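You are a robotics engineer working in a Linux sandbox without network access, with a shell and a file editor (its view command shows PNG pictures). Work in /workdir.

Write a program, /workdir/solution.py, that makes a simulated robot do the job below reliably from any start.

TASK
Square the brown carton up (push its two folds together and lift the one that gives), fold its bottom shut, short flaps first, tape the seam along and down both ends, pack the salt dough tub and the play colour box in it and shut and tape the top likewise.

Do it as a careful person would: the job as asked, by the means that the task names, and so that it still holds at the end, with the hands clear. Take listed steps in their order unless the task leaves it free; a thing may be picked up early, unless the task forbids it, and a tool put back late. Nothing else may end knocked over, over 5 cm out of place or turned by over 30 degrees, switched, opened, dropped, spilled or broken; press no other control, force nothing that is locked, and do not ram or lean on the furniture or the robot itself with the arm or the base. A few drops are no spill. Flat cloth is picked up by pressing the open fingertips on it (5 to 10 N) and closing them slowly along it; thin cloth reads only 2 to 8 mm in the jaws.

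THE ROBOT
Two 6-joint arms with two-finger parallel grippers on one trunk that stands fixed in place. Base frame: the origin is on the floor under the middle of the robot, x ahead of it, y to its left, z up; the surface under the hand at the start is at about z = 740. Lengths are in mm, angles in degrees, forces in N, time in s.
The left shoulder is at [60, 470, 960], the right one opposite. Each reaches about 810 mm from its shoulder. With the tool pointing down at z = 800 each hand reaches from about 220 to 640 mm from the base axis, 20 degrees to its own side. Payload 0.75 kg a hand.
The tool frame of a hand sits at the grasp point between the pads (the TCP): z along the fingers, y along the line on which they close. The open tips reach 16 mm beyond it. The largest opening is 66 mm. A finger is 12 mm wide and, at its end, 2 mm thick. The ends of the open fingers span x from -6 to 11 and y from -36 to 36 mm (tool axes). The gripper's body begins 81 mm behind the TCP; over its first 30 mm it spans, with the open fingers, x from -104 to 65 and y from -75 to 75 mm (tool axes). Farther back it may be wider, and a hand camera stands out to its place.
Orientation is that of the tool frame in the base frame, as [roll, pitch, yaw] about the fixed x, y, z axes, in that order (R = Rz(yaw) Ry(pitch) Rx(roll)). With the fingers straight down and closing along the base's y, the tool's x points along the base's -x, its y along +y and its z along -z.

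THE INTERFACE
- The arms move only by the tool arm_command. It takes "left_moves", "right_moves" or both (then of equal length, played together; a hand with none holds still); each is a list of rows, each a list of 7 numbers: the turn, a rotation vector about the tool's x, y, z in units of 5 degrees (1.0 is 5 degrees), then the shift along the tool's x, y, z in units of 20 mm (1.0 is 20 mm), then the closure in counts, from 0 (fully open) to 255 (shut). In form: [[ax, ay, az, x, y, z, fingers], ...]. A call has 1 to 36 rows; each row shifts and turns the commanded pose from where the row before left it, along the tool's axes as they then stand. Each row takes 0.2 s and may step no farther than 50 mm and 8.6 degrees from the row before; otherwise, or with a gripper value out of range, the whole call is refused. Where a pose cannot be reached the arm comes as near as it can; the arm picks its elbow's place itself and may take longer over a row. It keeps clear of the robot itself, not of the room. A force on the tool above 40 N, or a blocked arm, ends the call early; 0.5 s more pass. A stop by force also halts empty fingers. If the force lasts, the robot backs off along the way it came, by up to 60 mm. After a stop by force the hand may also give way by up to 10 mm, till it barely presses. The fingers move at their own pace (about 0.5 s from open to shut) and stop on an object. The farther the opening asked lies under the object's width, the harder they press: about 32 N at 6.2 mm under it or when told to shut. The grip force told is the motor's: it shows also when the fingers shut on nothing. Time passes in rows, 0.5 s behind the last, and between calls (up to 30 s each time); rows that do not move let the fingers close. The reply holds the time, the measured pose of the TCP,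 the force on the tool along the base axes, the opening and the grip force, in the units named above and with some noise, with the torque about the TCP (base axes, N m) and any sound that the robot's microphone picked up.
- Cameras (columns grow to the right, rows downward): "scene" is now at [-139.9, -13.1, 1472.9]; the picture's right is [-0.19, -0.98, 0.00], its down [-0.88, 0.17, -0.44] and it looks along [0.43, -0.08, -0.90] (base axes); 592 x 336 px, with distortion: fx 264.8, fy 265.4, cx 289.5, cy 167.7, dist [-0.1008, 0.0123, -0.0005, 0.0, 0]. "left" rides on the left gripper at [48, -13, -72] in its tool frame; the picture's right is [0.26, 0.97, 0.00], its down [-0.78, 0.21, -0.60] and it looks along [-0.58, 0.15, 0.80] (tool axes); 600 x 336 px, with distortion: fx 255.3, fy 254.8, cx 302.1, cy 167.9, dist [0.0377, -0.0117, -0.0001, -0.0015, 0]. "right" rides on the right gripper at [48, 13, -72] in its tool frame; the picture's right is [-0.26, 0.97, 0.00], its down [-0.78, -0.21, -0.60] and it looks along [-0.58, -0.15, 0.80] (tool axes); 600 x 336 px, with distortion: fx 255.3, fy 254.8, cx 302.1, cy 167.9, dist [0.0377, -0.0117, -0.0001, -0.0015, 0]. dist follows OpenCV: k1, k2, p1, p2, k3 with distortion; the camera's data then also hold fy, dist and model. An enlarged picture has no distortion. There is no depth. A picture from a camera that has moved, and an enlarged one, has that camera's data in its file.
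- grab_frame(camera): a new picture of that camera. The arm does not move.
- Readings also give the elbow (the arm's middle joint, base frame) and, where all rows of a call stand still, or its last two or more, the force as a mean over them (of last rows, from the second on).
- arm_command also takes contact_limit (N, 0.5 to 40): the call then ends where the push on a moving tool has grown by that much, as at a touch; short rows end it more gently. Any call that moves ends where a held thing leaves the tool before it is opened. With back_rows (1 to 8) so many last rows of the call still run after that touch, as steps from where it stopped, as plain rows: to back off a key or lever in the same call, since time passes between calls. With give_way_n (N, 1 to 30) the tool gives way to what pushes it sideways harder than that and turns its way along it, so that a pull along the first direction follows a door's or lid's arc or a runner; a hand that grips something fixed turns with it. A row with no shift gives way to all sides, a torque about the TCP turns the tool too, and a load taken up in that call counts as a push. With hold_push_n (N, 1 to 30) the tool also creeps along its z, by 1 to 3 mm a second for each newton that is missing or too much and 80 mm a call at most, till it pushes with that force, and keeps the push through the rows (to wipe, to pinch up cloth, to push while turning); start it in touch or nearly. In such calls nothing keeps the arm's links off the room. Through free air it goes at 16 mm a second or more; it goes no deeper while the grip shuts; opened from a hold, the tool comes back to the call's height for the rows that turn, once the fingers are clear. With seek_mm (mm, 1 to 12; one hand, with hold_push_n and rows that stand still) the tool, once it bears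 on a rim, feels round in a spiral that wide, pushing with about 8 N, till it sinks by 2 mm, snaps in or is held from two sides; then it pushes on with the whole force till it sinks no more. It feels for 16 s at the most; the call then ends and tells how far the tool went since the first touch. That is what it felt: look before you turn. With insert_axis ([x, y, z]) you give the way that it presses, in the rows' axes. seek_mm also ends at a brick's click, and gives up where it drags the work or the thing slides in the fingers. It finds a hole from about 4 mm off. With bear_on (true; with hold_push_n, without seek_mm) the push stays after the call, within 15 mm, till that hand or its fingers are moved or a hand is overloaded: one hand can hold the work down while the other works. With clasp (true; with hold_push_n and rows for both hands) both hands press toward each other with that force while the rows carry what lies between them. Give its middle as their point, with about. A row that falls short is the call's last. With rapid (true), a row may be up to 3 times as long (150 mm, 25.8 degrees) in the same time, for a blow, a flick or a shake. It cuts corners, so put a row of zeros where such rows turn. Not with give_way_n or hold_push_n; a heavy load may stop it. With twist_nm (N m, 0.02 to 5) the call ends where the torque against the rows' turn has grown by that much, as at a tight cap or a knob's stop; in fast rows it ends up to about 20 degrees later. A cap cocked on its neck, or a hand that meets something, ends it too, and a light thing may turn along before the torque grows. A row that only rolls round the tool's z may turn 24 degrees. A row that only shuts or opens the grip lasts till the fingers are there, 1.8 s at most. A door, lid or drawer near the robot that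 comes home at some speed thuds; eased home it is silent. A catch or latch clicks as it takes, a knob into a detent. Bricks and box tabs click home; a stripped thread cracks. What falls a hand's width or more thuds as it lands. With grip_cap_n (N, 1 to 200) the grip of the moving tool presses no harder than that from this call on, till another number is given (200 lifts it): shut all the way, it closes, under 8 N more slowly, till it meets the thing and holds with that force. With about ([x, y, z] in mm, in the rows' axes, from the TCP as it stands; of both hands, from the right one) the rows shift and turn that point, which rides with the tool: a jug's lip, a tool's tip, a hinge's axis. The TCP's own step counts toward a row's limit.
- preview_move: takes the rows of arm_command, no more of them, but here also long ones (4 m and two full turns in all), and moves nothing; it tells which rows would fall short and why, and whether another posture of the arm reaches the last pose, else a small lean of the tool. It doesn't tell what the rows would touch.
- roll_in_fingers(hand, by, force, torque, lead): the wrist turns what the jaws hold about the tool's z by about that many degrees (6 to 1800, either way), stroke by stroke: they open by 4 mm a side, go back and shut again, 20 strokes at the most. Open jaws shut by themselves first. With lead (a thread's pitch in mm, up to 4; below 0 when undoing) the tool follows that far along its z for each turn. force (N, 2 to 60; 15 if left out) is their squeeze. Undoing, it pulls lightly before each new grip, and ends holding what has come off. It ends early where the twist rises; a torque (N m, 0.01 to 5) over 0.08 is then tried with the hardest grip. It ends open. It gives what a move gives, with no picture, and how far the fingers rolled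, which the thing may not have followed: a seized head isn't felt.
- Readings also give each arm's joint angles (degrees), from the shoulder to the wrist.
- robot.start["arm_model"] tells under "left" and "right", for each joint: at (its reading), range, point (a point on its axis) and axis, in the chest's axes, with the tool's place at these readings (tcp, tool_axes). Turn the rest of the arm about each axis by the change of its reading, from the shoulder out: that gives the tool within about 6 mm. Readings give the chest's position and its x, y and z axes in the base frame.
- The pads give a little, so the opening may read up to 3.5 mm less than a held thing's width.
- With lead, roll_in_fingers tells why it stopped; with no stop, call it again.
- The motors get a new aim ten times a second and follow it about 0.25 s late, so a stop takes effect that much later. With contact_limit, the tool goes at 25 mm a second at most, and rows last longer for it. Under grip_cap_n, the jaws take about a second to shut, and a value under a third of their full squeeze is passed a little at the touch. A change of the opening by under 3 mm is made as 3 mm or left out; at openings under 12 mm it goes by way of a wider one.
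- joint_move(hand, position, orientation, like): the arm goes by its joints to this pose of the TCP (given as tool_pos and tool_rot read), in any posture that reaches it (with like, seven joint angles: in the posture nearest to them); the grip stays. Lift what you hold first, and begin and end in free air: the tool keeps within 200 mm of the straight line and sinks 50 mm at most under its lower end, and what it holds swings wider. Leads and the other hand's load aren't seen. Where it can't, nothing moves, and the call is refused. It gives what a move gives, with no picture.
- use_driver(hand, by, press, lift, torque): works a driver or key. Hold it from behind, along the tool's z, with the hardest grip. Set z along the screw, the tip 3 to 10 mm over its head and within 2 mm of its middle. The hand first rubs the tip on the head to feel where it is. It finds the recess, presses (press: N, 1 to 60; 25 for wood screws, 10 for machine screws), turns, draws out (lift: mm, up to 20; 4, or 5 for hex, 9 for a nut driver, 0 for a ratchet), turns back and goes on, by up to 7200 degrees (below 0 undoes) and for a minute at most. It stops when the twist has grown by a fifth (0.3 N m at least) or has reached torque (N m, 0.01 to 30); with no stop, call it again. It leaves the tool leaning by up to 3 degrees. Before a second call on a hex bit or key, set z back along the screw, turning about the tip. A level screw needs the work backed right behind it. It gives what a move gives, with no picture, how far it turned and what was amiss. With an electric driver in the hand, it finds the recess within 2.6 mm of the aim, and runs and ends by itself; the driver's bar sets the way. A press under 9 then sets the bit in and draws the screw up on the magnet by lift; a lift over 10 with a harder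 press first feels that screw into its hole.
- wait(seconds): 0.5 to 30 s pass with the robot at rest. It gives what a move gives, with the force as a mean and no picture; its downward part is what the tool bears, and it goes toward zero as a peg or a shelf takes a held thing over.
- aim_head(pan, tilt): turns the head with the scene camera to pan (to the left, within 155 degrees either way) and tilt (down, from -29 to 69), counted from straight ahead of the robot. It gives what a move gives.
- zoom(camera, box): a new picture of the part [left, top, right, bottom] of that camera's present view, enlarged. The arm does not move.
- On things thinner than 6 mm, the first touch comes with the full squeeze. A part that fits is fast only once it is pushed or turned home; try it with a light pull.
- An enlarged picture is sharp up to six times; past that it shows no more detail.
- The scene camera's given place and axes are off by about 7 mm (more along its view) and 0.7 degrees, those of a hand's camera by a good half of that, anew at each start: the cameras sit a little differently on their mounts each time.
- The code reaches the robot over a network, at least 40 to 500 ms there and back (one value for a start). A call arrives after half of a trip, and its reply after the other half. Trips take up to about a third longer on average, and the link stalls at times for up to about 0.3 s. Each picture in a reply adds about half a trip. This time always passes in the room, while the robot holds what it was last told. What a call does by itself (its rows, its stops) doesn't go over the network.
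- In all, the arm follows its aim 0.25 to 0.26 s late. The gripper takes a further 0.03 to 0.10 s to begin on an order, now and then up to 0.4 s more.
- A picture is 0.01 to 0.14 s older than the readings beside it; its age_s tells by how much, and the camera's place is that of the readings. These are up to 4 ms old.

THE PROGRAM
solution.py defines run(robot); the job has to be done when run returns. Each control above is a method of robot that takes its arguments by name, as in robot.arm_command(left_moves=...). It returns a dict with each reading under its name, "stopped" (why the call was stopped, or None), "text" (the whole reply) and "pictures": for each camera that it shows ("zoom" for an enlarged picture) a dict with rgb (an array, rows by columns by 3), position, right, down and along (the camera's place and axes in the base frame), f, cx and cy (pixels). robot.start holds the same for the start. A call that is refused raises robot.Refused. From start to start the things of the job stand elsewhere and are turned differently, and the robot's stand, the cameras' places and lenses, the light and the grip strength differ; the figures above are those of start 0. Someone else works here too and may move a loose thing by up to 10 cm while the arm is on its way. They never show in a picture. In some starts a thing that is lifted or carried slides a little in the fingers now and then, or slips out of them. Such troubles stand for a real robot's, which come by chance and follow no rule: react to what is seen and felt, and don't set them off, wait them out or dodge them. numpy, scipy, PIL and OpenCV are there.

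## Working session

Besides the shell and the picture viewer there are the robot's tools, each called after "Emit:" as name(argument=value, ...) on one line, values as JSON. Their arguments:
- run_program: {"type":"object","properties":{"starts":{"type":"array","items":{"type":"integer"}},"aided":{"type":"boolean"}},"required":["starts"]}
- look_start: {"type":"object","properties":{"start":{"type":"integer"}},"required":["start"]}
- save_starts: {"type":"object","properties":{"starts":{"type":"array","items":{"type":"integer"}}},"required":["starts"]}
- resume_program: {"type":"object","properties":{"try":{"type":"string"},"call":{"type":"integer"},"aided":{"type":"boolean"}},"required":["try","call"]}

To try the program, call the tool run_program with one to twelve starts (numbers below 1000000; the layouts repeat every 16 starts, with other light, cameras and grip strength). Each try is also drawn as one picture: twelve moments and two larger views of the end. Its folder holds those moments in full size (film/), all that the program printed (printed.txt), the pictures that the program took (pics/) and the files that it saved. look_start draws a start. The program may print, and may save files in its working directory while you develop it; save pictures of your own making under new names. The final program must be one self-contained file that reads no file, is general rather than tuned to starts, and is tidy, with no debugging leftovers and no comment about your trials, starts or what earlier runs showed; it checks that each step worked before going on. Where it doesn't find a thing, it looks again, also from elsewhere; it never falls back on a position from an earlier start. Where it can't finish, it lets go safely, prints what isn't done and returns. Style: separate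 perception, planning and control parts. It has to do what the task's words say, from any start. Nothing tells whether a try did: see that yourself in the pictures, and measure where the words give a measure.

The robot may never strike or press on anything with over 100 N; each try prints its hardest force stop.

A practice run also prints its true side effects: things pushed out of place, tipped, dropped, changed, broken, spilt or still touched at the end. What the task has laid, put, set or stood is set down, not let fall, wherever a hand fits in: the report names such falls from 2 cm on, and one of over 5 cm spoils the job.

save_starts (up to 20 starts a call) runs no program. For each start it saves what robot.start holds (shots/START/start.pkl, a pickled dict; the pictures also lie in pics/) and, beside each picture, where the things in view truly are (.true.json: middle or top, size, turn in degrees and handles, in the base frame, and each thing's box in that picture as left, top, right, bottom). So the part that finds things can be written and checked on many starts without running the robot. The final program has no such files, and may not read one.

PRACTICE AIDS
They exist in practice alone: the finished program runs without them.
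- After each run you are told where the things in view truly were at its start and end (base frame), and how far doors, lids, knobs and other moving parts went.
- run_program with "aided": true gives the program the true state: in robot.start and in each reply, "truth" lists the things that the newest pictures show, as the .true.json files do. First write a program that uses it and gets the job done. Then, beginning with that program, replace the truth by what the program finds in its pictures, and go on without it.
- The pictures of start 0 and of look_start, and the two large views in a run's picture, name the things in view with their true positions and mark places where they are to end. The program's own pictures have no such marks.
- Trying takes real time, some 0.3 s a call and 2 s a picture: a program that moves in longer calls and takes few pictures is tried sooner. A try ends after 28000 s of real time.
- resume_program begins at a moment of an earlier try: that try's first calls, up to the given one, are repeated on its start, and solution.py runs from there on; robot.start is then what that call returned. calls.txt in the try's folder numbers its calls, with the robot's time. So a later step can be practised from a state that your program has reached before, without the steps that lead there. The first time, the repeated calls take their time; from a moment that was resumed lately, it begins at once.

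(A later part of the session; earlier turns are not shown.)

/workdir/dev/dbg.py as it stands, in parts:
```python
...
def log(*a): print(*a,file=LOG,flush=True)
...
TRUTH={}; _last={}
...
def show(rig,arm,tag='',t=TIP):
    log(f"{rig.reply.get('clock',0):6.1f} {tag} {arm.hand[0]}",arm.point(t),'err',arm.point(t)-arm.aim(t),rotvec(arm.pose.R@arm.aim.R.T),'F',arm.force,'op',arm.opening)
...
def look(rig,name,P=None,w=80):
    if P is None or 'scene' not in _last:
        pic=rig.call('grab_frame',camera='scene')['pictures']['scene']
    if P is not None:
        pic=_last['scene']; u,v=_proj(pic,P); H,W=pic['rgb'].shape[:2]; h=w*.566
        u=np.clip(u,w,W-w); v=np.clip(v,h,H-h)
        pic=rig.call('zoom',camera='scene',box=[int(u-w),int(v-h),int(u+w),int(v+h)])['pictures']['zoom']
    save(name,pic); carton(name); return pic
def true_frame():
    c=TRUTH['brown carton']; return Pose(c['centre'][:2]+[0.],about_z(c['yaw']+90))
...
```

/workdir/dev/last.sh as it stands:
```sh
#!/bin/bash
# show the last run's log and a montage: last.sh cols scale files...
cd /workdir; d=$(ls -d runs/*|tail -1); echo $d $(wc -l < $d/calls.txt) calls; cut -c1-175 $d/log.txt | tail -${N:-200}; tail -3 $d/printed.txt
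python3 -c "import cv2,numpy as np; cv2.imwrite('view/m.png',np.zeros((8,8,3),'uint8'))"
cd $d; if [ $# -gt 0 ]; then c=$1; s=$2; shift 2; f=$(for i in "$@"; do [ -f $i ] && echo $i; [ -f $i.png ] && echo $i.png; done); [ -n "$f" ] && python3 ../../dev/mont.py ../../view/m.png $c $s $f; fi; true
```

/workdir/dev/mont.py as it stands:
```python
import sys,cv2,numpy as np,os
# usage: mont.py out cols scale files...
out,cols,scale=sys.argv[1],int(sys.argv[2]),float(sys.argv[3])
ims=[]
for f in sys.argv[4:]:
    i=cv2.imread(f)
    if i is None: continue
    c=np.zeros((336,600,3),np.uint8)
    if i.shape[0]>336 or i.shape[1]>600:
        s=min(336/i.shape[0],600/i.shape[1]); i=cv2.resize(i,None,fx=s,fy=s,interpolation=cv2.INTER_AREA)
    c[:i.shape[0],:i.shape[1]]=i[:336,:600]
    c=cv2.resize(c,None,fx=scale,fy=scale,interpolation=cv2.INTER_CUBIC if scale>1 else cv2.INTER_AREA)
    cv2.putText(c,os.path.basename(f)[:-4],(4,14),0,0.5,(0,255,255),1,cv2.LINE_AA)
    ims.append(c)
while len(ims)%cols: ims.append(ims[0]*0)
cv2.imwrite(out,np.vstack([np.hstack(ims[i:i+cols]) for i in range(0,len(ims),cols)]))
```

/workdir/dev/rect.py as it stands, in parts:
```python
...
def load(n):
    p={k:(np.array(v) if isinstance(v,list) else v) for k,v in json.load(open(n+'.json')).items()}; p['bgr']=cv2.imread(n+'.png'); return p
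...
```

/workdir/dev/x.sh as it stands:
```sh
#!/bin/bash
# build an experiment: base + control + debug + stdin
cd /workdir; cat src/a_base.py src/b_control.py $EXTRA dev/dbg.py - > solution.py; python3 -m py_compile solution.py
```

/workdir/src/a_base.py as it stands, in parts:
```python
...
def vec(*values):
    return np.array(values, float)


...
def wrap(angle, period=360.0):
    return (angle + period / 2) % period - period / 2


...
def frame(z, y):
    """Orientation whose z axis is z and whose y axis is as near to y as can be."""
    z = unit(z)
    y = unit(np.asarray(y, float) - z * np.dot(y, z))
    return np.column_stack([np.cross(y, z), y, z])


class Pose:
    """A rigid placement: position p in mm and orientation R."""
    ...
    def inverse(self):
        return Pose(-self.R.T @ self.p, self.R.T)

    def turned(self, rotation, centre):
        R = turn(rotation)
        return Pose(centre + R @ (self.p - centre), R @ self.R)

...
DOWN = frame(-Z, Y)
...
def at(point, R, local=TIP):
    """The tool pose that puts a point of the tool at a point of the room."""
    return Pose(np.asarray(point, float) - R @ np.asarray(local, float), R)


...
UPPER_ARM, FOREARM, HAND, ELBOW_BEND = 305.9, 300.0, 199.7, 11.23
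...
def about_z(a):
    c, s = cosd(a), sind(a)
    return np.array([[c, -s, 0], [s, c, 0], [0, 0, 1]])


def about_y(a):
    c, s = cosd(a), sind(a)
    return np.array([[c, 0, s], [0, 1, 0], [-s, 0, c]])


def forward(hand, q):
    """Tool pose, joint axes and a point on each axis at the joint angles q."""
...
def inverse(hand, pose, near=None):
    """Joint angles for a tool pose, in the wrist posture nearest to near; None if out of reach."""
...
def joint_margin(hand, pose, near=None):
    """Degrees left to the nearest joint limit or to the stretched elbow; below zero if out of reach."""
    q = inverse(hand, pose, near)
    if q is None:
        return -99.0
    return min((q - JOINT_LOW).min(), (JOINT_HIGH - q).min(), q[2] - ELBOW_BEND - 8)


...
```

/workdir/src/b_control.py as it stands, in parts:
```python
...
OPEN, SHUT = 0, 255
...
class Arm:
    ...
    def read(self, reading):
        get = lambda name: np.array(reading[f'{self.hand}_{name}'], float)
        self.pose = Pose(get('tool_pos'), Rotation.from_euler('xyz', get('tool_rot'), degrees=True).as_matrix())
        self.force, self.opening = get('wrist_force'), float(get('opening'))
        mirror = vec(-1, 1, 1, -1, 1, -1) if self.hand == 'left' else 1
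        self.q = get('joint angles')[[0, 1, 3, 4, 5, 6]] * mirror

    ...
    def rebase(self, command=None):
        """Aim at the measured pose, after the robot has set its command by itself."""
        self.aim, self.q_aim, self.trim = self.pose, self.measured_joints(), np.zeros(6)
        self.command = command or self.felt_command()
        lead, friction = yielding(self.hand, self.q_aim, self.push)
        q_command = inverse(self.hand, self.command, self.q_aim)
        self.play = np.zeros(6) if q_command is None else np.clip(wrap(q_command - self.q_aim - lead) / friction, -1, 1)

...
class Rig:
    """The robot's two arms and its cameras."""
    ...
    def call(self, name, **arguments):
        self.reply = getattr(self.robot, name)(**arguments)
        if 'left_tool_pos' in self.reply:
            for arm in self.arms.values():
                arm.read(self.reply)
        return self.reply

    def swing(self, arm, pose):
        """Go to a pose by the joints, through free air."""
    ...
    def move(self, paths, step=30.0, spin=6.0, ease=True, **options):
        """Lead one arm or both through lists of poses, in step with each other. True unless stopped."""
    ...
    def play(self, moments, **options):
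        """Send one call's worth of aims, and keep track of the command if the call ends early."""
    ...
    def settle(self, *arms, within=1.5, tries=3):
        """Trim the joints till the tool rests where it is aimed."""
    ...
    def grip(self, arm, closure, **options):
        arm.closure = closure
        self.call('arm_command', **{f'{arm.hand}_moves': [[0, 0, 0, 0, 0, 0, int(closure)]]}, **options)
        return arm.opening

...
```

View /workdir/view/m.png

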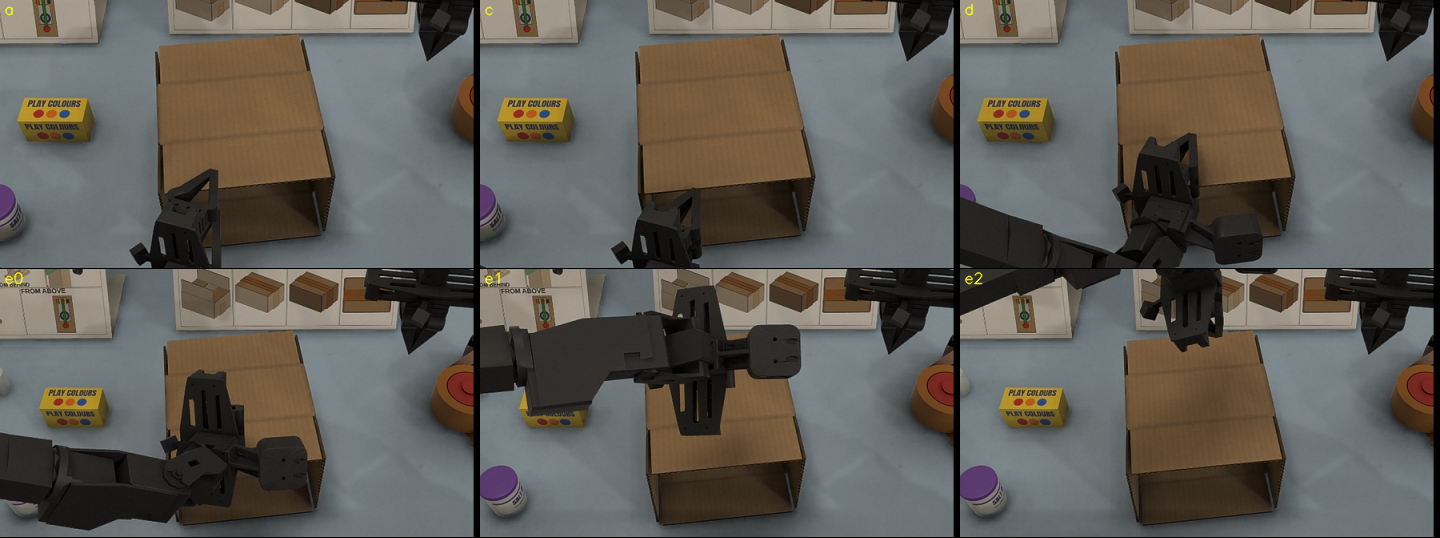

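```bash
cd /workdir; dev/x.sh <<'EOF'
def run(robot):
    rig=Rig(robot); L,R=rig.left,rig.right
    look(rig,'s0'); C=true_frame(); L.rebase(); R.rebase()
    c=C(0,0,813.5)
    R.closure=OPEN
    rig.move({L:L.aim+vec(0,200,40),R:R.aim+vec(0,-20,60)})
    def tool(pitch):
        z=about_z(25)@X; Rg=frame(z,Z)
        if Rg[1,0]>0: Rg=frame(z,-Z)
        return C.R@about_y(pitch)@Rg
    hinge=C(-49,0,885)
    g0=at(C(-87,-15,885),tool(0)); g=at(C(-87,-15,887),tool(18)); z=g.R[:,2]
    log(inverse('right',g))
    rig.swing(R,g-z*60+90*Z)
    rig.move({R:g-z*50}); rig.settle(R); look(rig,'a',c,100)
    rig.move({R:g},step=10); show(rig,R,'in'); look(rig,'b',c,100)
    rig.grip(R,SHUT); rig.grip(R,SHUT); show(rig,R,'grip'); look(rig,'c',c,100)
    edge=C(119,0,740)
    for k,a in enumerate((15,30,50,70,90)):
        p=g0.turned(C.R@vec(0,a,0),edge)+vec(-np.interp(a,(0,20,50,90),(0,40,150,235)),-a*.9,3)
        log(inverse('right',p),p.p)
        rig.move({R:p},step=12,spin=4); show(rig,R,f'a{a}'); look(rig,f'e{k}',c+40*Z,110)
    rig.grip(R,150); look(rig,'f',c+40*Z,110)
    rig.move({R:R.aim-R.aim.R[:,2]*70}); look(rig,'g',c+40*Z,110)
    for k,v in TRUTH.items():
        if 'carton' in k: log(k,v.get('centre'),v.get('now'))
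EOF
```

```text
(no output)
```

Emit:
resume_program(try="034_start12", call=99, aided=true)

```text
start 12: the program ran to its end; ended at 275 s after 25 calls; force stops 0; side effects: none; picture: runs/038_start12/film.png
truly, at the start (base frame, mm): brown carton middle [403.0, 5.0, 742.0], turned -90.0 degrees; salt dough tub middle [442.0, 196.0, 771.0], turned 13.0 degrees; brown carton inside top [361.0, 5.0, 813.0], turned -90.0 degrees; play colour box middle [466.0, 296.0, 765.0], turned -91.0 degrees; brown carton back bottom flap middle [319.0, -135.0, 751.0], turned to 0.0 degrees (shut 90.0, open 0.0); brown carton back wall middle [403.0, -135.0, 751.0], turned to 178.0 degrees (shut 90.0, open 0.0); brown carton front bottom flap middle [319.0, 5.0, 742.0], turned to 0.0 degrees (shut 90.0, open 0.0); brown carton left bottom flap middle [323.0, 35.0, 748.0], turned to 0.0 degrees (shut 90.0, open 0.0); brown carton back top flap middle [487.0, -135.0, 751.0], turned to 0.0 degrees (shut 90.0, open 0.0); brown carton left wall middle [403.0, 35.0, 748.0], turned to 2.0 degrees (shut 90.0, open 0.0); brown carton front top flap middle [487.0, 5.0, 742.0], turned to 0.0 degrees (shut 90.0, open 0.0); brown carton left top flap middle [483.0, 35.0, 748.0], turned to 0.0 degrees (shut 90.0, open 0.0); pin cap middle [423.0, 450.0, 749.0], turned 90.0 degrees; press piston middle [528.0, 445.0, 777.0], turned 90.0 degrees; noodle die middle [328.0, 450.0, 747.0], turned 90.0 degrees; red tape gun middle [442.0, -371.0, 769.0], turned 10.0 degrees
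truly, at the end (base frame, mm): brown carton middle [287.0, 5.0, 859.0], turned -98.0 degrees; salt dough tub middle [301.0, 340.0, 771.0], turned 13.0 degrees; brown carton inside top [358.0, -5.0, 901.0], turned -98.0 degrees; play colour box middle [466.0, 296.0, 765.0], turned -91.0 degrees; brown carton right bottom flap middle [343.0, -107.0, 939.0], turned to 0.0 degrees (shut 90.0, open 0.0); brown carton back bottom flap middle [429.0, -18.0, 943.0], turned to -1.3 degrees (shut 90.0, open 0.0); brown carton left bottom flap middle [372.0, 95.0, 939.0], turned to -0.0 degrees (shut 90.0, open 0.0); brown carton left wall middle [372.0, 95.0, 859.0], turned to 89.0 degrees (shut 90.0, open 0.0); brown carton right wall middle [343.0, -107.0, 859.0], turned to 89.0 degrees (shut 90.0, open 0.0); brown carton back wall middle [428.0, -18.0, 859.0], turned to 91.0 degrees (shut 90.0, open 0.0); brown carton front bottom flap middle [287.0, 5.0, 943.0], turned to 0.4 degrees (shut 90.0, open 0.0); brown carton left top flap middle [372.0, 95.0, 779.0], turned to -0.0 degrees (shut 90.0, open 0.0); brown carton right top flap middle [343.0, -107.0, 779.0], turned to 0.0 degrees (shut 90.0, open 0.0); brown carton back top flap middle [428.0, -17.0, 775.0], turned to 0.7 degrees (shut 90.0, open 0.0); brown carton front top flap middle [287.0, 5.0, 775.0], turned to 1.4 degrees (shut 90.0, open 0.0); pin cap middle [423.0, 450.0, 749.0], turned 90.0 degrees
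truly, parts that move: brown carton back bottom flap turns from 90 (shut) to 0 (open) degrees: 0 at the start, -13.7 to 0 on the way, -1.3 at the end; brown carton back wall turns from 90 (shut) to 0 (open) degrees: 178 at the start, 85.9 to 178 on the way, 91 at the end; brown carton front bottom flap turns from 90 (shut) to 0 (open) degrees: 0 at the start, 0 to 0.4 on the way, 0.4 at the end; brown carton left bottom flap turns from 90 (shut) to 0 (open) degrees: 0 at the start, 0 to 0 on the way, -0 at the end; brown carton back top flap turns from 90 (shut) to 0 (open) degrees: 0 at the start, 0 to 0.7 on the way, 0.7 at the end; brown carton left wall turns from 90 (shut) to 0 (open) degrees: 2 at the start, 2 to 94.1 on the way, 89 at the end; brown carton front top flap turns from 90 (shut) to 0 (open) degrees: 0 at the start, 0 to 2.4 on the way, 1.4 at the end; brown carton left top flap turns from 90 (shut) to 0 (open) degrees: 0 at the start, 0 to 0 on the way, -0 at the end
```

```bash
cd /workdir; dev/last.sh 3 0.8 b c e0 e1 e2 e3 e4 f g | sed 's/[a-z]*f=-\?0 \?//g'
```

```text
runs/038_start12 124 calls
   T s0 ([400.0, 18.0, 742.0], -90.0, 0) bw=87 lw=93 rw=93
[  80.    31.1  111.6 -109.9   55.6   61.4]
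   T a ([400.0, 18.0, 742.0], -90.0, 0) bw=87 lw=93 rw=93
 261.5 in r [313.3   3.  888.5] err [0.3 0.  1.5] [0.5 0.1 0.1] F [-2.6 -7.6  3.2] op 66.0
   T b ([400.0, 18.0, 742.0], -90.0, 0) bw=87 lw=93 rw=93
 263.5 grip r [315.7   7.6 896.9] err [2.7 4.6 9.9] [ 0.7 -1.3  0.6] F [-0.7 -2.6  5.2] op 4.1
   T c ([401.0, 18.0, 742.0], -90.0, 0) bbf=-14 bw=86 lw=94 rw=94
[  77.9   23.9  114.1 -110.5   55.    56.4] [313.5 -17.3 940.1]
 265.4 a15 r [326.8 -11.1 937. ] err [-0.8 -0.6  0.7] [-0.5 -0.2  0.4] F [ 1.4  8.6 -6.3] op 2.4
   T e0 ([373.0, 17.0, 774.0], -91.0, 15) bbf=-3 bw=90 ftf=2 lw=90 rw=90
[ 73.2  12.6 112.  -88.7  39.   36.3] [323.9 -30.8 978.8]
 266.9 a30 r [336.5 -23.5 973.1] err [0.  0.5 1.5] [-0.2 -0.4  0.3] F [-0.5  1.1 -5.7] op 2.4
   T e1 ([332.0, 19.0, 809.0], -91.0, 32) bbf=-2 bw=91 ftf=2 lw=89 rw=89
[ 64.3   6.6 104.4 -39.   32.9  -8.5] [ 338.3  -48.8 1005.1]
 268.8 a50 r [346.6 -42.  994.3] err [-1.1  0.   0.3] [-0.4 -0.   0.2] F [-0.8  0.6 -7.9] op 2.4
   T e2 ([280.0, 12.0, 850.0], -92.0, 53) bbf=-2 bw=92 ftf=1 lw=88 rw=88
[ 50.2  12.5  91.    2.6  45.  -45.6] [387.3 -66.8 999.8]
 270.6 a70 r [391.9 -60.7 986.6] err [-0.4 -0.7  0.4] [-0.2 -0.2  0.2] F [-6.4 -7.1 -3.3] op 2.4
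   T e3 ([281.0, 2.0, 882.0], -93.0, 72) bbf=-2 bw=92 ftf=1 lw=88 rw=88
[ 39.2  25.4  76.4  21.5  63.5 -58. ] [429.  -84.8 963.5]
 272.3 a90 r [429.9 -79.5 949.3] err [ 0.9 -1.5  0.3] [-0.2 -0.5  0.2] F [-8.9 -6.7 -2.1] op 2.4
   T e4 ([289.0, -14.0, 894.0], -94.0, 92) bbf=-2 bw=92 ftf=1 lw=88 rw=88
   T f ([287.0, 5.0, 859.0], -98.0, 90) bbf=-1 btf=1 bw=91 ftf=1 lw=89 rw=89
   T g ([287.0, 5.0, 859.0], -98.0, 90) bbf=-1 btf=1 bw=91 ftf=1 lw=89 rw=89
brown carton [287.0, 5.0, 859.0] None
brown carton back wall [428.0, -18.0, 859.0] 91.0
brown carton back top flap [428.0, -17.0, 775.0] 0.7
brown carton back bottom flap [429.0, -18.0, 943.0] -1.3
brown carton right wall [343.0, -107.0, 859.0] 89.0
brown carton right top flap [343.0, -107.0, 779.0] 0.0
brown carton left wall [372.0, 95.0, 859.0] 89.0
brown carton right bottom flap [343.0, -107.0, 939.0] 0.0
brown carton left top flap [372.0, 95.0, 779.0] -0.0
brown carton left bottom flap [372.0, 95.0, 939.0] -0.0
brown carton front bottom flap [287.0, 5.0, 943.0] 0.4
carton leaflet [767.0, -65.0, 873.0] None
brown carton inside None None
brown carton front top flap [287.0, 5.0, 775.0] 1.4
```

View /workdir/view/m.png

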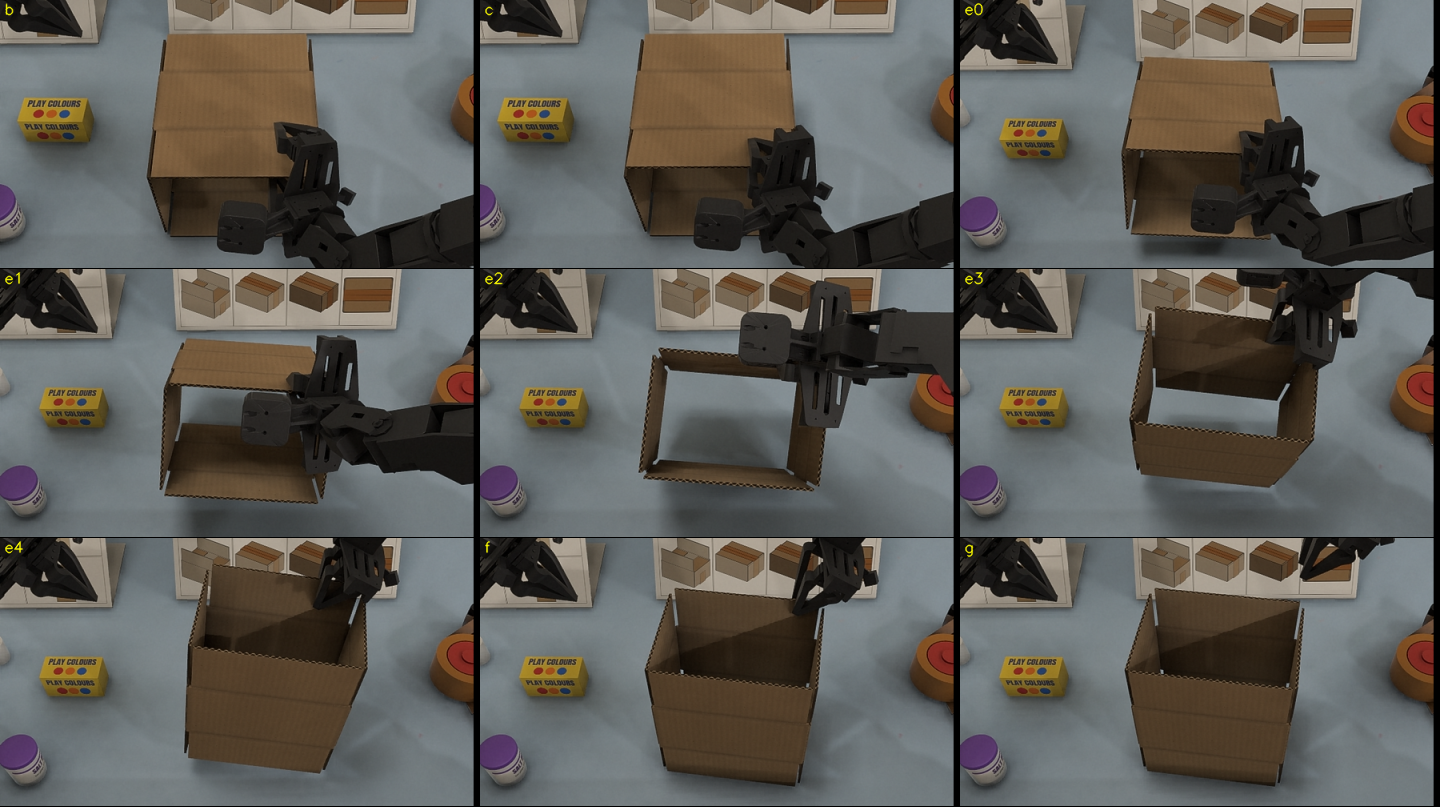

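```bash
cd /workdir; cat > /tmp/ov.py <<'EOF'
exec(open('src/a_base.py').read())
import json
def proj(c,P):
    d=np.array(P,float)-c['position']; x,y=(d@c['right'])/(d@c['along']),(d@c['down'])/(d@c['along'])
    return np.array([c['cx']+c['f']*x,c['cy']+c['f']*y])
ims=[]
for name,q,op,extra in [('b',[80,31.1,111.6,-109.9,55.6,61.4],33,[(281,118,887),(281,-82,887),(448,118,887),(448,-82,887)]),('e4',[39.2,25.4,76.4,21.5,63.5,-58],1,[]),('f',[39.2,25.4,76.4,21.5,63.5,-58],15,[])]:
    c=json.load(open(f'runs/038_start12/{name}.json')); im=cv2.resize(cv2.imread(f'runs/038_start12/{name}.png'),None,fx=2,fy=2)
    P=forward('right',vec(*q))[0]
    for s in (1,-1):
        pts=[P(6,s*op,16),P(-6,s*op,16),P(-25,s*op,-69),P(25,s*op,-69)]
        cv2.polylines(im,[np.int32([proj(c,p)*2 for p in pts])],True,(0,255,0),1)
    for p in extra: cv2.circle(im,tuple(np.int32(proj(c,p)*2)),3,(0,0,255),-1)
    cv2.circle(im,tuple(np.int32(proj(c,P(48,13,-72))*2)),3,(255,0,255),-1)
    ims.append(im[:,300:1000])
cv2.imwrite('view/m.png',np.hstack(ims))
EOF
python3 /tmp/ov.py
```

```text
(no output)
```

View /workdir/view/m.png

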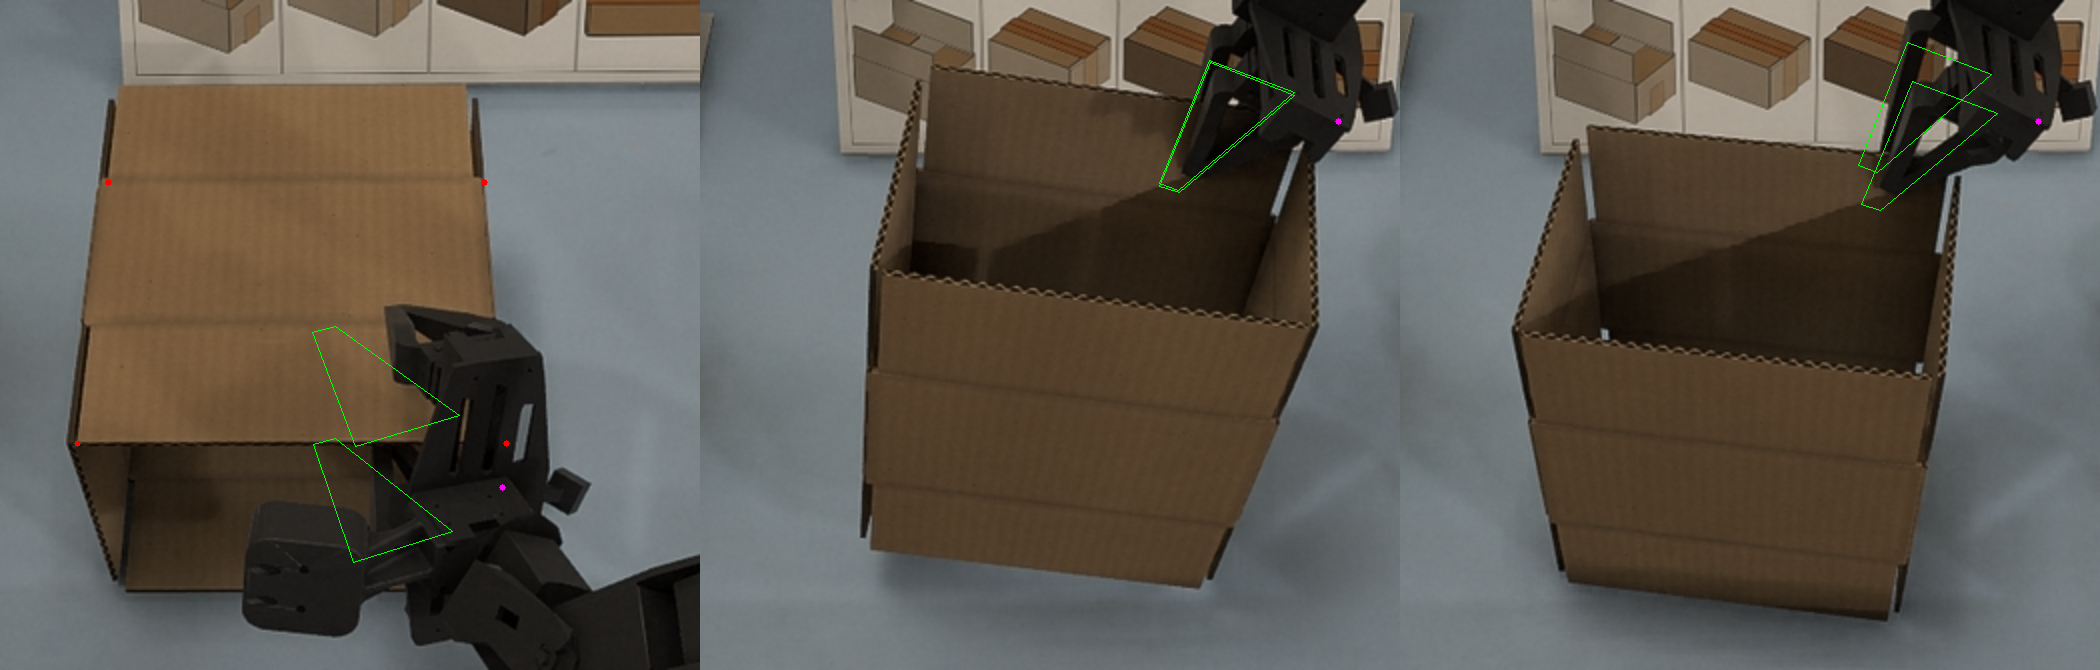

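```bash
cd /workdir
dev/x.sh <<'EOF'
def run(robot):
    rig=Rig(robot); L,R=rig.left,rig.right
    park={L:Pose((330,330,1000),DOWN),R:Pose((330,-330,1000),DOWN)}
    for a in (L,R): rig.swing(a,park[a])
    rig.call('aim_head',pan=0,tilt=52)
    rng=np.random.default_rng(1); data=[]
    def box():
        r=rig.call('grab_frame',camera='scene')
        for t in r['truth']:
            if t['name']=='play colour box': return t
    for a in (L,R):
        b=box(); s=1 if a is L else -1
        yaw=wrap(b['yaw']+s*45,180)-s*45
        g=at(vec(*b['centre'][:2],765),about_z(yaw)@DOWN)
        rig.swing(a,g+120*Z); rig.move({a:g+50*Z}); rig.settle(a); rig.move({a:g},step=10)
        def rec(tag):
            t=box()
            if t: data.append(dict(hand=a.hand,tag=tag,q=a.q.tolist(),p=a.pose.p.tolist(),R=a.pose.R.tolist(),F=a.force.tolist(),c=t['centre'],yaw=t['yaw'],tilt=t['tilt'],op=a.opening,play=a.play.tolist()))
        rig.grip(a,SHUT,grip_cap_n=25); rig.grip(a,SHUT); rig.move({a:g+20*Z}); rec('up'); rig.move({a:g+200*Z}); rec('up')
        n=0
        while n<45:
            p=vec(rng.uniform(300,450),s*rng.uniform(-80,280),rng.uniform(900,1000))
            t=rng.uniform(0,85); az=rng.uniform(-150,60)*s
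            Rr=about_z(az)@about_y(-t)@DOWN@about_z(rng.uniform(-180,180))
            P=at(p,Rr)
            if joint_margin(a.hand,P)<8: continue
            try: rig.swing(a,P)
            except robot.Refused as e: continue
            rec('r'); n+=1
        rig.swing(a,g+200*Z); rig.move({a:g+20*Z}); rec('dn'); rig.move({a:g},step=5); rig.grip(a,OPEN,grip_cap_n=200); rig.move({a:g+150*Z}); rig.swing(a,park[a])
    _json.dump(data,open('calib.json','w')); log(len(data))
EOF
```

```text
(no output)
```

Emit:
run_program(starts=[9,25,41], aided=true)

```text
start 9: the program crashed; ended at 15 s after 11 calls; force stops 0; side effects: parcel colours is still touched; picture: runs/039_start9/film.png
truly, at the start (base frame, mm): salt dough tub middle [347.0, 111.0, 771.0], turned 157.0 degrees; brown carton inside top [241.0, -89.0, 813.0], turned -88.0 degrees; play colour box middle [456.0, 36.0, 765.0], turned -143.0 degrees; brown carton back top flap middle [372.0, -224.0, 751.0], turned to 0.0 degrees (shut 90.0, open 0.0); brown carton back wall middle [289.0, -227.0, 751.0], turned to 178.0 degrees (shut 90.0, open 0.0); carton leaflet middle [645.0, -233.0, 873.0], turned -90.0 degrees; brown carton back bottom flap middle [205.0, -230.0, 751.0], turned to 0.0 degrees (shut 90.0, open 0.0); brown carton left top flap middle [362.0, -54.0, 748.0], turned to 0.0 degrees (shut 90.0, open 0.0); brown carton front top flap middle [367.0, -84.0, 742.0], turned to 0.0 degrees (shut 90.0, open 0.0); pin cap middle [373.0, 250.0, 749.0], turned 90.0 degrees; brown carton left wall middle [282.0, -57.0, 748.0], turned to 2.0 degrees (shut 90.0, open 0.0); noodle die middle [278.0, 250.0, 747.0], turned 90.0 degrees; press piston middle [478.0, 245.0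, 777.0], turned 90.0 degrees; brown carton left bottom flap middle [202.0, -60.0, 748.0], turned to 0.0 degrees (shut 90.0, open 0.0); lever knob middle [383.0, 340.0, 757.0], turned 90.0 degrees; star die middle [288.0, 340.0, 747.0], turned 90.0 degrees
truly, at the end (base frame, mm): salt dough tub middle [347.0, 111.0, 771.0], turned 157.0 degrees; brown carton inside top [241.0, -89.0, 813.0], turned -88.0 degrees; play colour box middle [454.0, 39.0, 787.0], turned -143.0 degrees; brown carton left top flap middle [362.0, -54.0, 748.0], turned to 0.0 degrees (shut 90.0, open 0.0); brown carton front top flap middle [367.0, -84.0, 742.0], turned to 0.0 degrees (shut 90.0, open 0.0); press piston middle [478.0, 245.0, 777.0], turned 90.0 degrees; brown carton left wall middle [282.0, -57.0, 748.0], turned to 2.0 degrees (shut 90.0, open 0.0); pin cap middle [373.0, 250.0, 749.0], turned 90.0 degrees; brown carton back wall middle [289.0, -227.0, 751.0], turned to 178.0 degrees (shut 90.0, open 0.0); brown carton back top flap middle [372.0, -224.0, 751.0], turned to 0.0 degrees (shut 90.0, open 0.0); noodle die middle [278.0, 250.0, 747.0], turned 90.0 degrees; brown carton left bottom flap middle [202.0, -60.0, 748.0], turned to 0.0 degrees (shut 90.0, open 0.0); press barrel middle [488.0, 335.0, 775.0], turned 90.0 degrees; brown carton back bottom flap middle [205.0, -230.0, 751.0], turned to 0.0 degrees (shut 90.0, open 0.0); lever knob middle [383.0, 340.0, 757.0], turned 90.0 degrees; dough press leaflet middle [697.0, 275.0, 873.0], turned -90.0 degrees
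truly, parts that move: brown carton back top flap turns from 90 (shut) to 0 (open) degrees: 0 at the start, 0 to 0 on the way, 0 at the end; brown carton back wall turns from 90 (shut) to 0 (open) degrees: 178 at the start, 178 to 178 on the way, 178 at the end; brown carton back bottom flap turns from 90 (shut) to 0 (open) degrees: 0 at the start, 0 to 0 on the way, 0 at the end; brown carton left top flap turns from 90 (shut) to 0 (open) degrees: 0 at the start, 0 to 0 on the way, 0 at the end; brown carton front top flap turns from 90 (shut) to 0 (open) degrees: 0 at the start, 0 to 0 on the way, 0 at the end; brown carton left wall turns from 90 (shut) to 0 (open) degrees: 2 at the start, 2 to 2 on the way, 2 at the end; brown carton left bottom flap turns from 90 (shut) to 0 (open) degrees: 0 at the start, 0 to 0 on the way, 0 at the end
Traceback (most recent call last):
  File "solution.py", line 403, in run
    rig.grip(a,SHUT,grip_cap_n=25); rig.grip(a,SHUT); rig.move({a:g+20*Z}); rec('up'); rig.move({a:g+200*Z}); rec('up')
                                                                                       ~~~~~~~~^^^^^^^^^^^^^
  File "solution.py", line 269, in move
    return all(self.play(moments[i:i + 36], **options) for i in range(0, len(moments), 36))
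  File "solution.py", line 269, in <genexpr>
    return all(self.play(moments[i:i + 36], **options) for i in range(0, len(moments), 36))
               ~~~~~~~~~^^^^^^^^^^^^^^^^^^^^^^^^^^^^^^
  File "solution.py", line 278, in play
    rows[f'{arm.hand}_moves'].append(arm.row_to(moment[arm]))
                                     ~~~~~~~~~~^^^^^^^^^^^^^
  File "solution.py", line 210, in row_to
    raise Failed(f'the {self.hand} hand cannot reach {aim.p.round()}')
<run_path>.Failed: the left hand cannot reach [456.  36. 921.]

start 25: the program crashed; ended at 15 s after 14 calls; force stops 0; side effects: parcel colours is still touched; picture: runs/039_start25/film.png
truly, at the start (base frame, mm): brown carton middle [283.0, -87.0, 742.0], turned -88.0 degrees; salt dough tub middle [347.0, 111.0, 771.0], turned 157.0 degrees; brown carton inside top [241.0, -89.0, 813.0], turned -88.0 degrees; play colour box middle [456.0, 36.0, 765.0], turned -143.0 degrees; brown carton back top flap middle [372.0, -224.0, 751.0], turned to 0.0 degrees (shut 90.0, open 0.0); brown carton back wall middle [289.0, -227.0, 751.0], turned to 178.0 degrees (shut 90.0, open 0.0); brown carton front top flap middle [367.0, -84.0, 742.0], turned to 0.0 degrees (shut 90.0, open 0.0); pin cap middle [373.0, 250.0, 749.0], turned 90.0 degrees; noodle die middle [278.0, 250.0, 747.0], turned 90.0 degrees; brown carton left top flap middle [362.0, -54.0, 748.0], turned to 0.0 degrees (shut 90.0, open 0.0); press piston middle [478.0, 245.0, 777.0], turned 90.0 degrees; brown carton back bottom flap middle [205.0, -230.0, 751.0], turned to 0.0 degrees (shut 90.0, open 0.0); brown carton left wall middle [282.0, -57.0, 748.0], turned to 2.0 degrees (shut 90.0, open 0.0); carton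 leaflet middle [645.0, -233.0, 873.0], turned -90.0 degrees; lever knob middle [383.0, 340.0, 757.0], turned 90.0 degrees; brown carton left bottom flap middle [202.0, -60.0, 748.0], turned to 0.0 degrees (shut 90.0, open 0.0)
truly, at the end (base frame, mm): brown carton middle [283.0, -87.0, 742.0], turned -88.0 degrees; salt dough tub middle [347.0, 111.0, 771.0], turned 157.0 degrees; brown carton inside top [241.0, -89.0, 813.0], turned -88.0 degrees; play colour box middle [455.0, 39.0, 789.0], turned -143.0 degrees; brown carton left top flap middle [362.0, -54.0, 748.0], turned to 0.0 degrees (shut 90.0, open 0.0); brown carton front top flap middle [367.0, -84.0, 742.0], turned to 0.0 degrees (shut 90.0, open 0.0); press piston middle [478.0, 245.0, 777.0], turned 90.0 degrees; brown carton left wall middle [282.0, -57.0, 748.0], turned to 2.0 degrees (shut 90.0, open 0.0); pin cap middle [373.0, 250.0, 749.0], turned 90.0 degrees; brown carton back wall middle [289.0, -227.0, 751.0], turned to 178.0 degrees (shut 90.0, open 0.0); brown carton back top flap middle [372.0, -224.0, 751.0], turned to 0.0 degrees (shut 90.0, open 0.0); brown carton left bottom flap middle [202.0, -60.0, 748.0], turned to 0.0 degrees (shut 90.0, open 0.0); noodle die middle [278.0, 250.0, 747.0], turned 90.0 degrees; brown carton back bottom flap middle [205.0, -230.0, 751.0], turned to 0.0 degrees (shut 90.0, open 0.0); press barrel middle [488.0, 335.0, 775.0], turned 90.0 degrees; lever knob middle [383.0, 340.0, 757.0], turned 90.0 degrees
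truly, parts that move: brown carton back top flap turns from 90 (shut) to 0 (open) degrees: 0 at the start, 0 to 0 on the way, 0 at the end; brown carton back wall turns from 90 (shut) to 0 (open) degrees: 178 at the start, 178 to 178 on the way, 178 at the end; brown carton front top flap turns from 90 (shut) to 0 (open) degrees: 0 at the start, 0 to 0 on the way, 0 at the end; brown carton left top flap turns from 90 (shut) to 0 (open) degrees: 0 at the start, 0 to 0 on the way, 0 at the end; brown carton back bottom flap turns from 90 (shut) to 0 (open) degrees: 0 at the start, 0 to 0 on the way, 0 at the end; brown carton left wall turns from 90 (shut) to 0 (open) degrees: 2 at the start, 2 to 2 on the way, 2 at the end; brown carton left bottom flap turns from 90 (shut) to 0 (open) degrees: 0 at the start, 0 to 0 on the way, 0 at the end
Traceback (most recent call last):
  File "solution.py", line 403, in run
    rig.grip(a,SHUT,grip_cap_n=25); rig.grip(a,SHUT); rig.move({a:g+20*Z}); rec('up'); rig.move({a:g+200*Z}); rec('up')
                                                                                       ~~~~~~~~^^^^^^^^^^^^^
  File "solution.py", line 269, in move
    return all(self.play(moments[i:i + 36], **options) for i in range(0, len(moments), 36))
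  File "solution.py", line 269, in <genexpr>
    return all(self.play(moments[i:i + 36], **options) for i in range(0, len(moments), 36))
               ~~~~~~~~~^^^^^^^^^^^^^^^^^^^^^^^^^^^^^^
  File "solution.py", line 278, in play
    rows[f'{arm.hand}_moves'].append(arm.row_to(moment[arm]))
                                     ~~~~~~~~~~^^^^^^^^^^^^^
  File "solution.py", line 210, in row_to
    raise Failed(f'the {self.hand} hand cannot reach {aim.p.round()}')
<run_path>.Failed: the left hand cannot reach [456.  36. 921.]

start 41: the program crashed; ended at 17 s after 12 calls; force stops 0; side effects: parcel colours is still touched; picture: runs/039_start41/film.png
truly, at the start (base frame, mm): salt dough tub middle [347.0, 111.0, 771.0], turned 157.0 degrees; brown carton inside top [241.0, -89.0, 813.0], turned -88.0 degrees; play colour box middle [456.0, 36.0, 765.0], turned -143.0 degrees; brown carton left top flap middle [362.0, -54.0, 748.0], turned to 0.0 degrees (shut 90.0, open 0.0); brown carton left wall middle [282.0, -57.0, 748.0], turned to 2.0 degrees (shut 90.0, open 0.0); pin cap middle [373.0, 250.0, 749.0], turned 90.0 degrees; noodle die middle [278.0, 250.0, 747.0], turned 90.0 degrees; press piston middle [478.0, 245.0, 777.0], turned 90.0 degrees; brown carton front top flap middle [367.0, -84.0, 742.0], turned to 0.0 degrees (shut 90.0, open 0.0); brown carton back top flap middle [372.0, -224.0, 751.0], turned to 0.0 degrees (shut 90.0, open 0.0); brown carton left bottom flap middle [202.0, -60.0, 748.0], turned to 0.0 degrees (shut 90.0, open 0.0); brown carton back wall middle [289.0, -227.0, 751.0], turned to 178.0 degrees (shut 90.0, open 0.0); lever knob middle [383.0, 340.0, 757.0], turned 90.0 degrees; brown carton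 back bottom flap middle [205.0, -230.0, 751.0], turned to 0.0 degrees (shut 90.0, open 0.0); star die middle [288.0, 340.0, 747.0], turned 90.0 degrees; press barrel middle [488.0, 335.0, 775.0], turned 90.0 degrees
truly, at the end (base frame, mm): salt dough tub middle [347.0, 111.0, 771.0], turned 157.0 degrees; brown carton inside top [241.0, -89.0, 813.0], turned -88.0 degrees; play colour box middle [455.0, 39.0, 788.0], turned -143.0 degrees; brown carton left top flap middle [362.0, -54.0, 748.0], turned to 0.0 degrees (shut 90.0, open 0.0); brown carton front top flap middle [367.0, -84.0, 742.0], turned to 0.0 degrees (shut 90.0, open 0.0); press piston middle [478.0, 245.0, 777.0], turned 90.0 degrees; brown carton left wall middle [282.0, -57.0, 748.0], turned to 2.0 degrees (shut 90.0, open 0.0); pin cap middle [373.0, 250.0, 749.0], turned 90.0 degrees; brown carton back wall middle [289.0, -227.0, 751.0], turned to 178.0 degrees (shut 90.0, open 0.0); brown carton back top flap middle [372.0, -224.0, 751.0], turned to 0.0 degrees (shut 90.0, open 0.0); brown carton left bottom flap middle [202.0, -60.0, 748.0], turned to 0.0 degrees (shut 90.0, open 0.0); noodle die middle [278.0, 250.0, 747.0], turned 90.0 degrees; brown carton back bottom flap middle [205.0, -230.0, 751.0], turned to 0.0 degrees (shut 90.0, open 0.0); press barrel middle [488.0, 335.0, 775.0], turned 90.0 degrees; lever knob middle [383.0, 340.0, 757.0], turned 90.0 degrees; carton leaflet middle [645.0, -233.0, 873.0], turned -90.0 degrees
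truly, parts that move: brown carton left top flap turns from 90 (shut) to 0 (open) degrees: 0 at the start, 0 to 0 on the way, 0 at the end; brown carton left wall turns from 90 (shut) to 0 (open) degrees: 2 at the start, 2 to 2 on the way, 2 at the end; brown carton front top flap turns from 90 (shut) to 0 (open) degrees: 0 at the start, 0 to 0 on the way, 0 at the end; brown carton back top flap turns from 90 (shut) to 0 (open) degrees: 0 at the start, 0 to 0 on the way, 0 at the end; brown carton left bottom flap turns from 90 (shut) to 0 (open) degrees: 0 at the start, 0 to 0 on the way, 0 at the end; brown carton back wall turns from 90 (shut) to 0 (open) degrees: 178 at the start, 178 to 178 on the way, 178 at the end; brown carton back bottom flap turns from 90 (shut) to 0 (open) degrees: 0 at the start, 0 to 0 on the way, 0 at the end
Traceback (most recent call last):
  File "solution.py", line 403, in run
    rig.grip(a,SHUT,grip_cap_n=25); rig.grip(a,SHUT); rig.move({a:g+20*Z}); rec('up'); rig.move({a:g+200*Z}); rec('up')
                                                                                       ~~~~~~~~^^^^^^^^^^^^^
  File "solution.py", line 269, in move
    return all(self.play(moments[i:i + 36], **options) for i in range(0, len(moments), 36))
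  File "solution.py", line 269, in <genexpr>
    return all(self.play(moments[i:i + 36], **options) for i in range(0, len(moments), 36))
               ~~~~~~~~~^^^^^^^^^^^^^^^^^^^^^^^^^^^^^^
  File "solution.py", line 278, in play
    rows[f'{arm.hand}_moves'].append(arm.row_to(moment[arm]))
                                     ~~~~~~~~~~^^^^^^^^^^^^^
  File "solution.py", line 210, in row_to
    raise Failed(f'the {self.hand} hand cannot reach {aim.p.round()}')
<run_path>.Failed: the left hand cannot reach [456.  36. 921.]
```

```bash
cd /workdir; cat > dev/safe.py <<'EOF'

_run=run
def run(robot):
    import traceback
    try: _run(robot)
    except Exception as e:
        tb=traceback.extract_tb(e.__traceback__)
        log('CRASH',repr(e)[:300],[(f.name,f.lineno) for f in tb if f.filename.endswith('solution.py')][1:])
EOF
cat > dev/x.sh <<'EOF'
#!/bin/bash
# build an experiment: base + control + debug + stdin
cd /workdir; cat > dev/cur.py; cat src/a_base.py src/b_control.py $EXTRA dev/dbg.py dev/cur.py dev/safe.py > solution.py; python3 -m py_compile solution.py
EOF
awk '/^def run/{f=1} f' runs/039_start9/solution.py | sed "s/rig.move({a:g+200\*Z}); rec('up')/rig.move({a:g+90*Z}); rig.swing(a,Pose((350,s*150,950),g.R)); rec('up')/; s/rig.swing(a,g+200\*Z)/rig.swing(a,Pose((350,s*150,950),g.R)); rig.swing(a,g+100*Z)/; s/g+150\*Z/g+100*Z/; s/g+120\*Z/g+100*Z/" > dev/calib_run.py; dev/x.sh < dev/calib_run.py; python3 - <<'EOF'
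exec(open('src/a_base.py').read())
print(inverse('right',at(vec(456,36,865),DOWN)),inverse('right',at(vec(456,36,765),DOWN)),inverse('right',at(vec(347,111,800),DOWN)))
EOF
```

```text
None None None
```

```bash
cd /workdir; python3 - <<'EOF'
s=open('dev/calib_run.py').read()
s=s.replace("g=at(vec(*b['centre'][:2],765),about_z(yaw)@DOWN)","g=at(vec(*b['centre']),about_z(yaw)@DOWN)")
s=s.replace("        rig.swing(a,Pose((350,s*150,950),g.R)); rig.swing(a,g+100*Z)","        g=at(vec(310,-20,775),DOWN); rig.swing(a,Pose((330,s*100,950),g.R)); rig.swing(a,g+100*Z)")
open('dev/calib_run.py','w').write(s); print(s)
EOF
dev/x.sh < dev/calib_run.py
```

```text
def run(robot):
    rig=Rig(robot); L,R=rig.left,rig.right
    park={L:Pose((330,330,1000),DOWN),R:Pose((330,-330,1000),DOWN)}
    for a in (L,R): rig.swing(a,park[a])
    rig.call('aim_head',pan=0,tilt=52)
    rng=np.random.default_rng(1); data=[]
    def box():
        r=rig.call('grab_frame',camera='scene')
        for t in r['truth']:
            if t['name']=='play colour box': return t
    for a in (L,R):
        b=box(); s=1 if a is L else -1
        yaw=wrap(b['yaw']+s*45,180)-s*45
        g=at(vec(*b['centre']),about_z(yaw)@DOWN)
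        rig.swing(a,g+100*Z); rig.move({a:g+50*Z}); rig.settle(a); rig.move({a:g},step=10)
        def rec(tag):
            t=box()
            if t: data.append(dict(hand=a.hand,tag=tag,q=a.q.tolist(),p=a.pose.p.tolist(),R=a.pose.R.tolist(),F=a.force.tolist(),c=t['centre'],yaw=t['yaw'],tilt=t['tilt'],op=a.opening,play=a.play.tolist()))
        rig.grip(a,SHUT,grip_cap_n=25); rig.grip(a,SHUT); rig.move({a:g+20*Z}); rec('up'); rig.move({a:g+90*Z}); rig.swing(a,Pose((350,s*150,950),g.R)); rec('up')
        n=0
        while n<45:
            p=vec(rng.uniform(300,450),s*rng.uniform(-80,280),rng.uniform(900,1000))
            t=rng.uniform(0,85); az=rng.uniform(-150,60)*s
            Rr=about_z(az)@about_y(-t)@DOWN@about_z(rng.uniform(-180,180))
            P=at(p,Rr)
            if joint_margin(a.hand,P)<8: continue
            try: rig.swing(a,P)
            except robot.Refused as e: continue
            rec('r'); n+=1
        g=at(vec(310,-20,775),DOWN); rig.swing(a,Pose((330,s*100,950),g.R)); rig.swing(a,g+100*Z); rig.move({a:g+20*Z}); rec('dn'); rig.move({a:g},step=5); rig.grip(a,OPEN,grip_cap_n=200); rig.move({a:g+100*Z}); rig.swing(a,park[a])
    _json.dump(data,open('calib.json','w')); log(len(data))
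```

Emit:
run_program(starts=[9], aided=true)

```text
start 9: the program ran to its end; ended at 343 s after 262 calls; force stops 0; side effects: none; picture: runs/040_start9/film.png
truly, at the start (base frame, mm): salt dough tub middle [347.0, 111.0, 771.0], turned 157.0 degrees; brown carton inside top [241.0, -89.0, 813.0], turned -88.0 degrees; play colour box middle [456.0, 36.0, 765.0], turned -143.0 degrees; brown carton back top flap middle [372.0, -224.0, 751.0], turned to 0.0 degrees (shut 90.0, open 0.0); brown carton back wall middle [289.0, -227.0, 751.0], turned to 178.0 degrees (shut 90.0, open 0.0); carton leaflet middle [645.0, -233.0, 873.0], turned -90.0 degrees; brown carton back bottom flap middle [205.0, -230.0, 751.0], turned to 0.0 degrees (shut 90.0, open 0.0); brown carton left top flap middle [362.0, -54.0, 748.0], turned to 0.0 degrees (shut 90.0, open 0.0); brown carton front top flap middle [367.0, -84.0, 742.0], turned to 0.0 degrees (shut 90.0, open 0.0); pin cap middle [373.0, 250.0, 749.0], turned 90.0 degrees; brown carton left wall middle [282.0, -57.0, 748.0], turned to 2.0 degrees (shut 90.0, open 0.0); noodle die middle [278.0, 250.0, 747.0], turned 90.0 degrees; press piston middle [478.0, 245.0, 777.0], turned 90.0 degrees; brown carton left bottom flap middle [202.0, -60.0, 748.0], turned to 0.0 degrees (shut 90.0, open 0.0); lever knob middle [383.0, 340.0, 757.0], turned 90.0 degrees; star die middle [288.0, 340.0, 747.0], turned 90.0 degrees
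truly, at the end (base frame, mm): salt dough tub middle [347.0, 111.0, 771.0], turned 157.0 degrees; brown carton inside top [241.0, -89.0, 813.0], turned -88.0 degrees; play colour box middle [310.0, -30.0, 774.0], turned -177.0 degrees; lever knob middle [383.0, 340.0, 757.0], turned 90.0 degrees; star die middle [288.0, 340.0, 747.0], turned 90.0 degrees; pin cap middle [373.0, 250.0, 749.0], turned 90.0 degrees; noodle die middle [278.0, 250.0, 747.0], turned 90.0 degrees; brown carton back wall middle [289.0, -227.0, 751.0], turned to 178.0 degrees (shut 90.0, open 0.0); brown carton back top flap middle [372.0, -224.0, 751.0], turned to 0.0 degrees (shut 90.0, open 0.0); press barrel middle [488.0, 335.0, 775.0], turned 90.0 degrees; press stand middle [436.0, 465.0, 837.0], turned -90.0 degrees; press piston middle [478.0, 245.0, 777.0], turned 90.0 degrees; brown carton back bottom flap middle [205.0, -230.0, 751.0], turned to 0.0 degrees (shut 90.0, open 0.0); pivot pin middle [393.0, 595.0, 780.0], turned 90.0 degrees; brown carton front top flap middle [367.0, -84.0, 742.0], turned to 0.0 degrees (shut 90.0, open 0.0); pin block middle [393.0, 595.0, 762.0], turned -90.0 degrees
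truly, parts that move: brown carton back top flap turns from 90 (shut) to 0 (open) degrees: 0 at the start, 0 to 0 on the way, 0 at the end; brown carton back wall turns from 90 (shut) to 0 (open) degrees: 178 at the start, 178 to 178 on the way, 178 at the end; brown carton back bottom flap turns from 90 (shut) to 0 (open) degrees: 0 at the start, 0 to 0 on the way, 0 at the end; brown carton left top flap turns from 90 (shut) to 0 (open) degrees: 0 at the start, 0 to 0.4 on the way, 0.4 at the end; brown carton front top flap turns from 90 (shut) to 0 (open) degrees: 0 at the start, 0 to 0 on the way, 0 at the end; brown carton left wall turns from 90 (shut) to 0 (open) degrees: 2 at the start, 2 to 2 on the way, 2 at the end; brown carton left bottom flap turns from 90 (shut) to 0 (open) degrees: 0 at the start, 0 to 0 on the way, 0 at the end
```

```bash
cd /workdir; N=12 dev/last.sh
```

```text
runs/040_start9 226 calls
96
```

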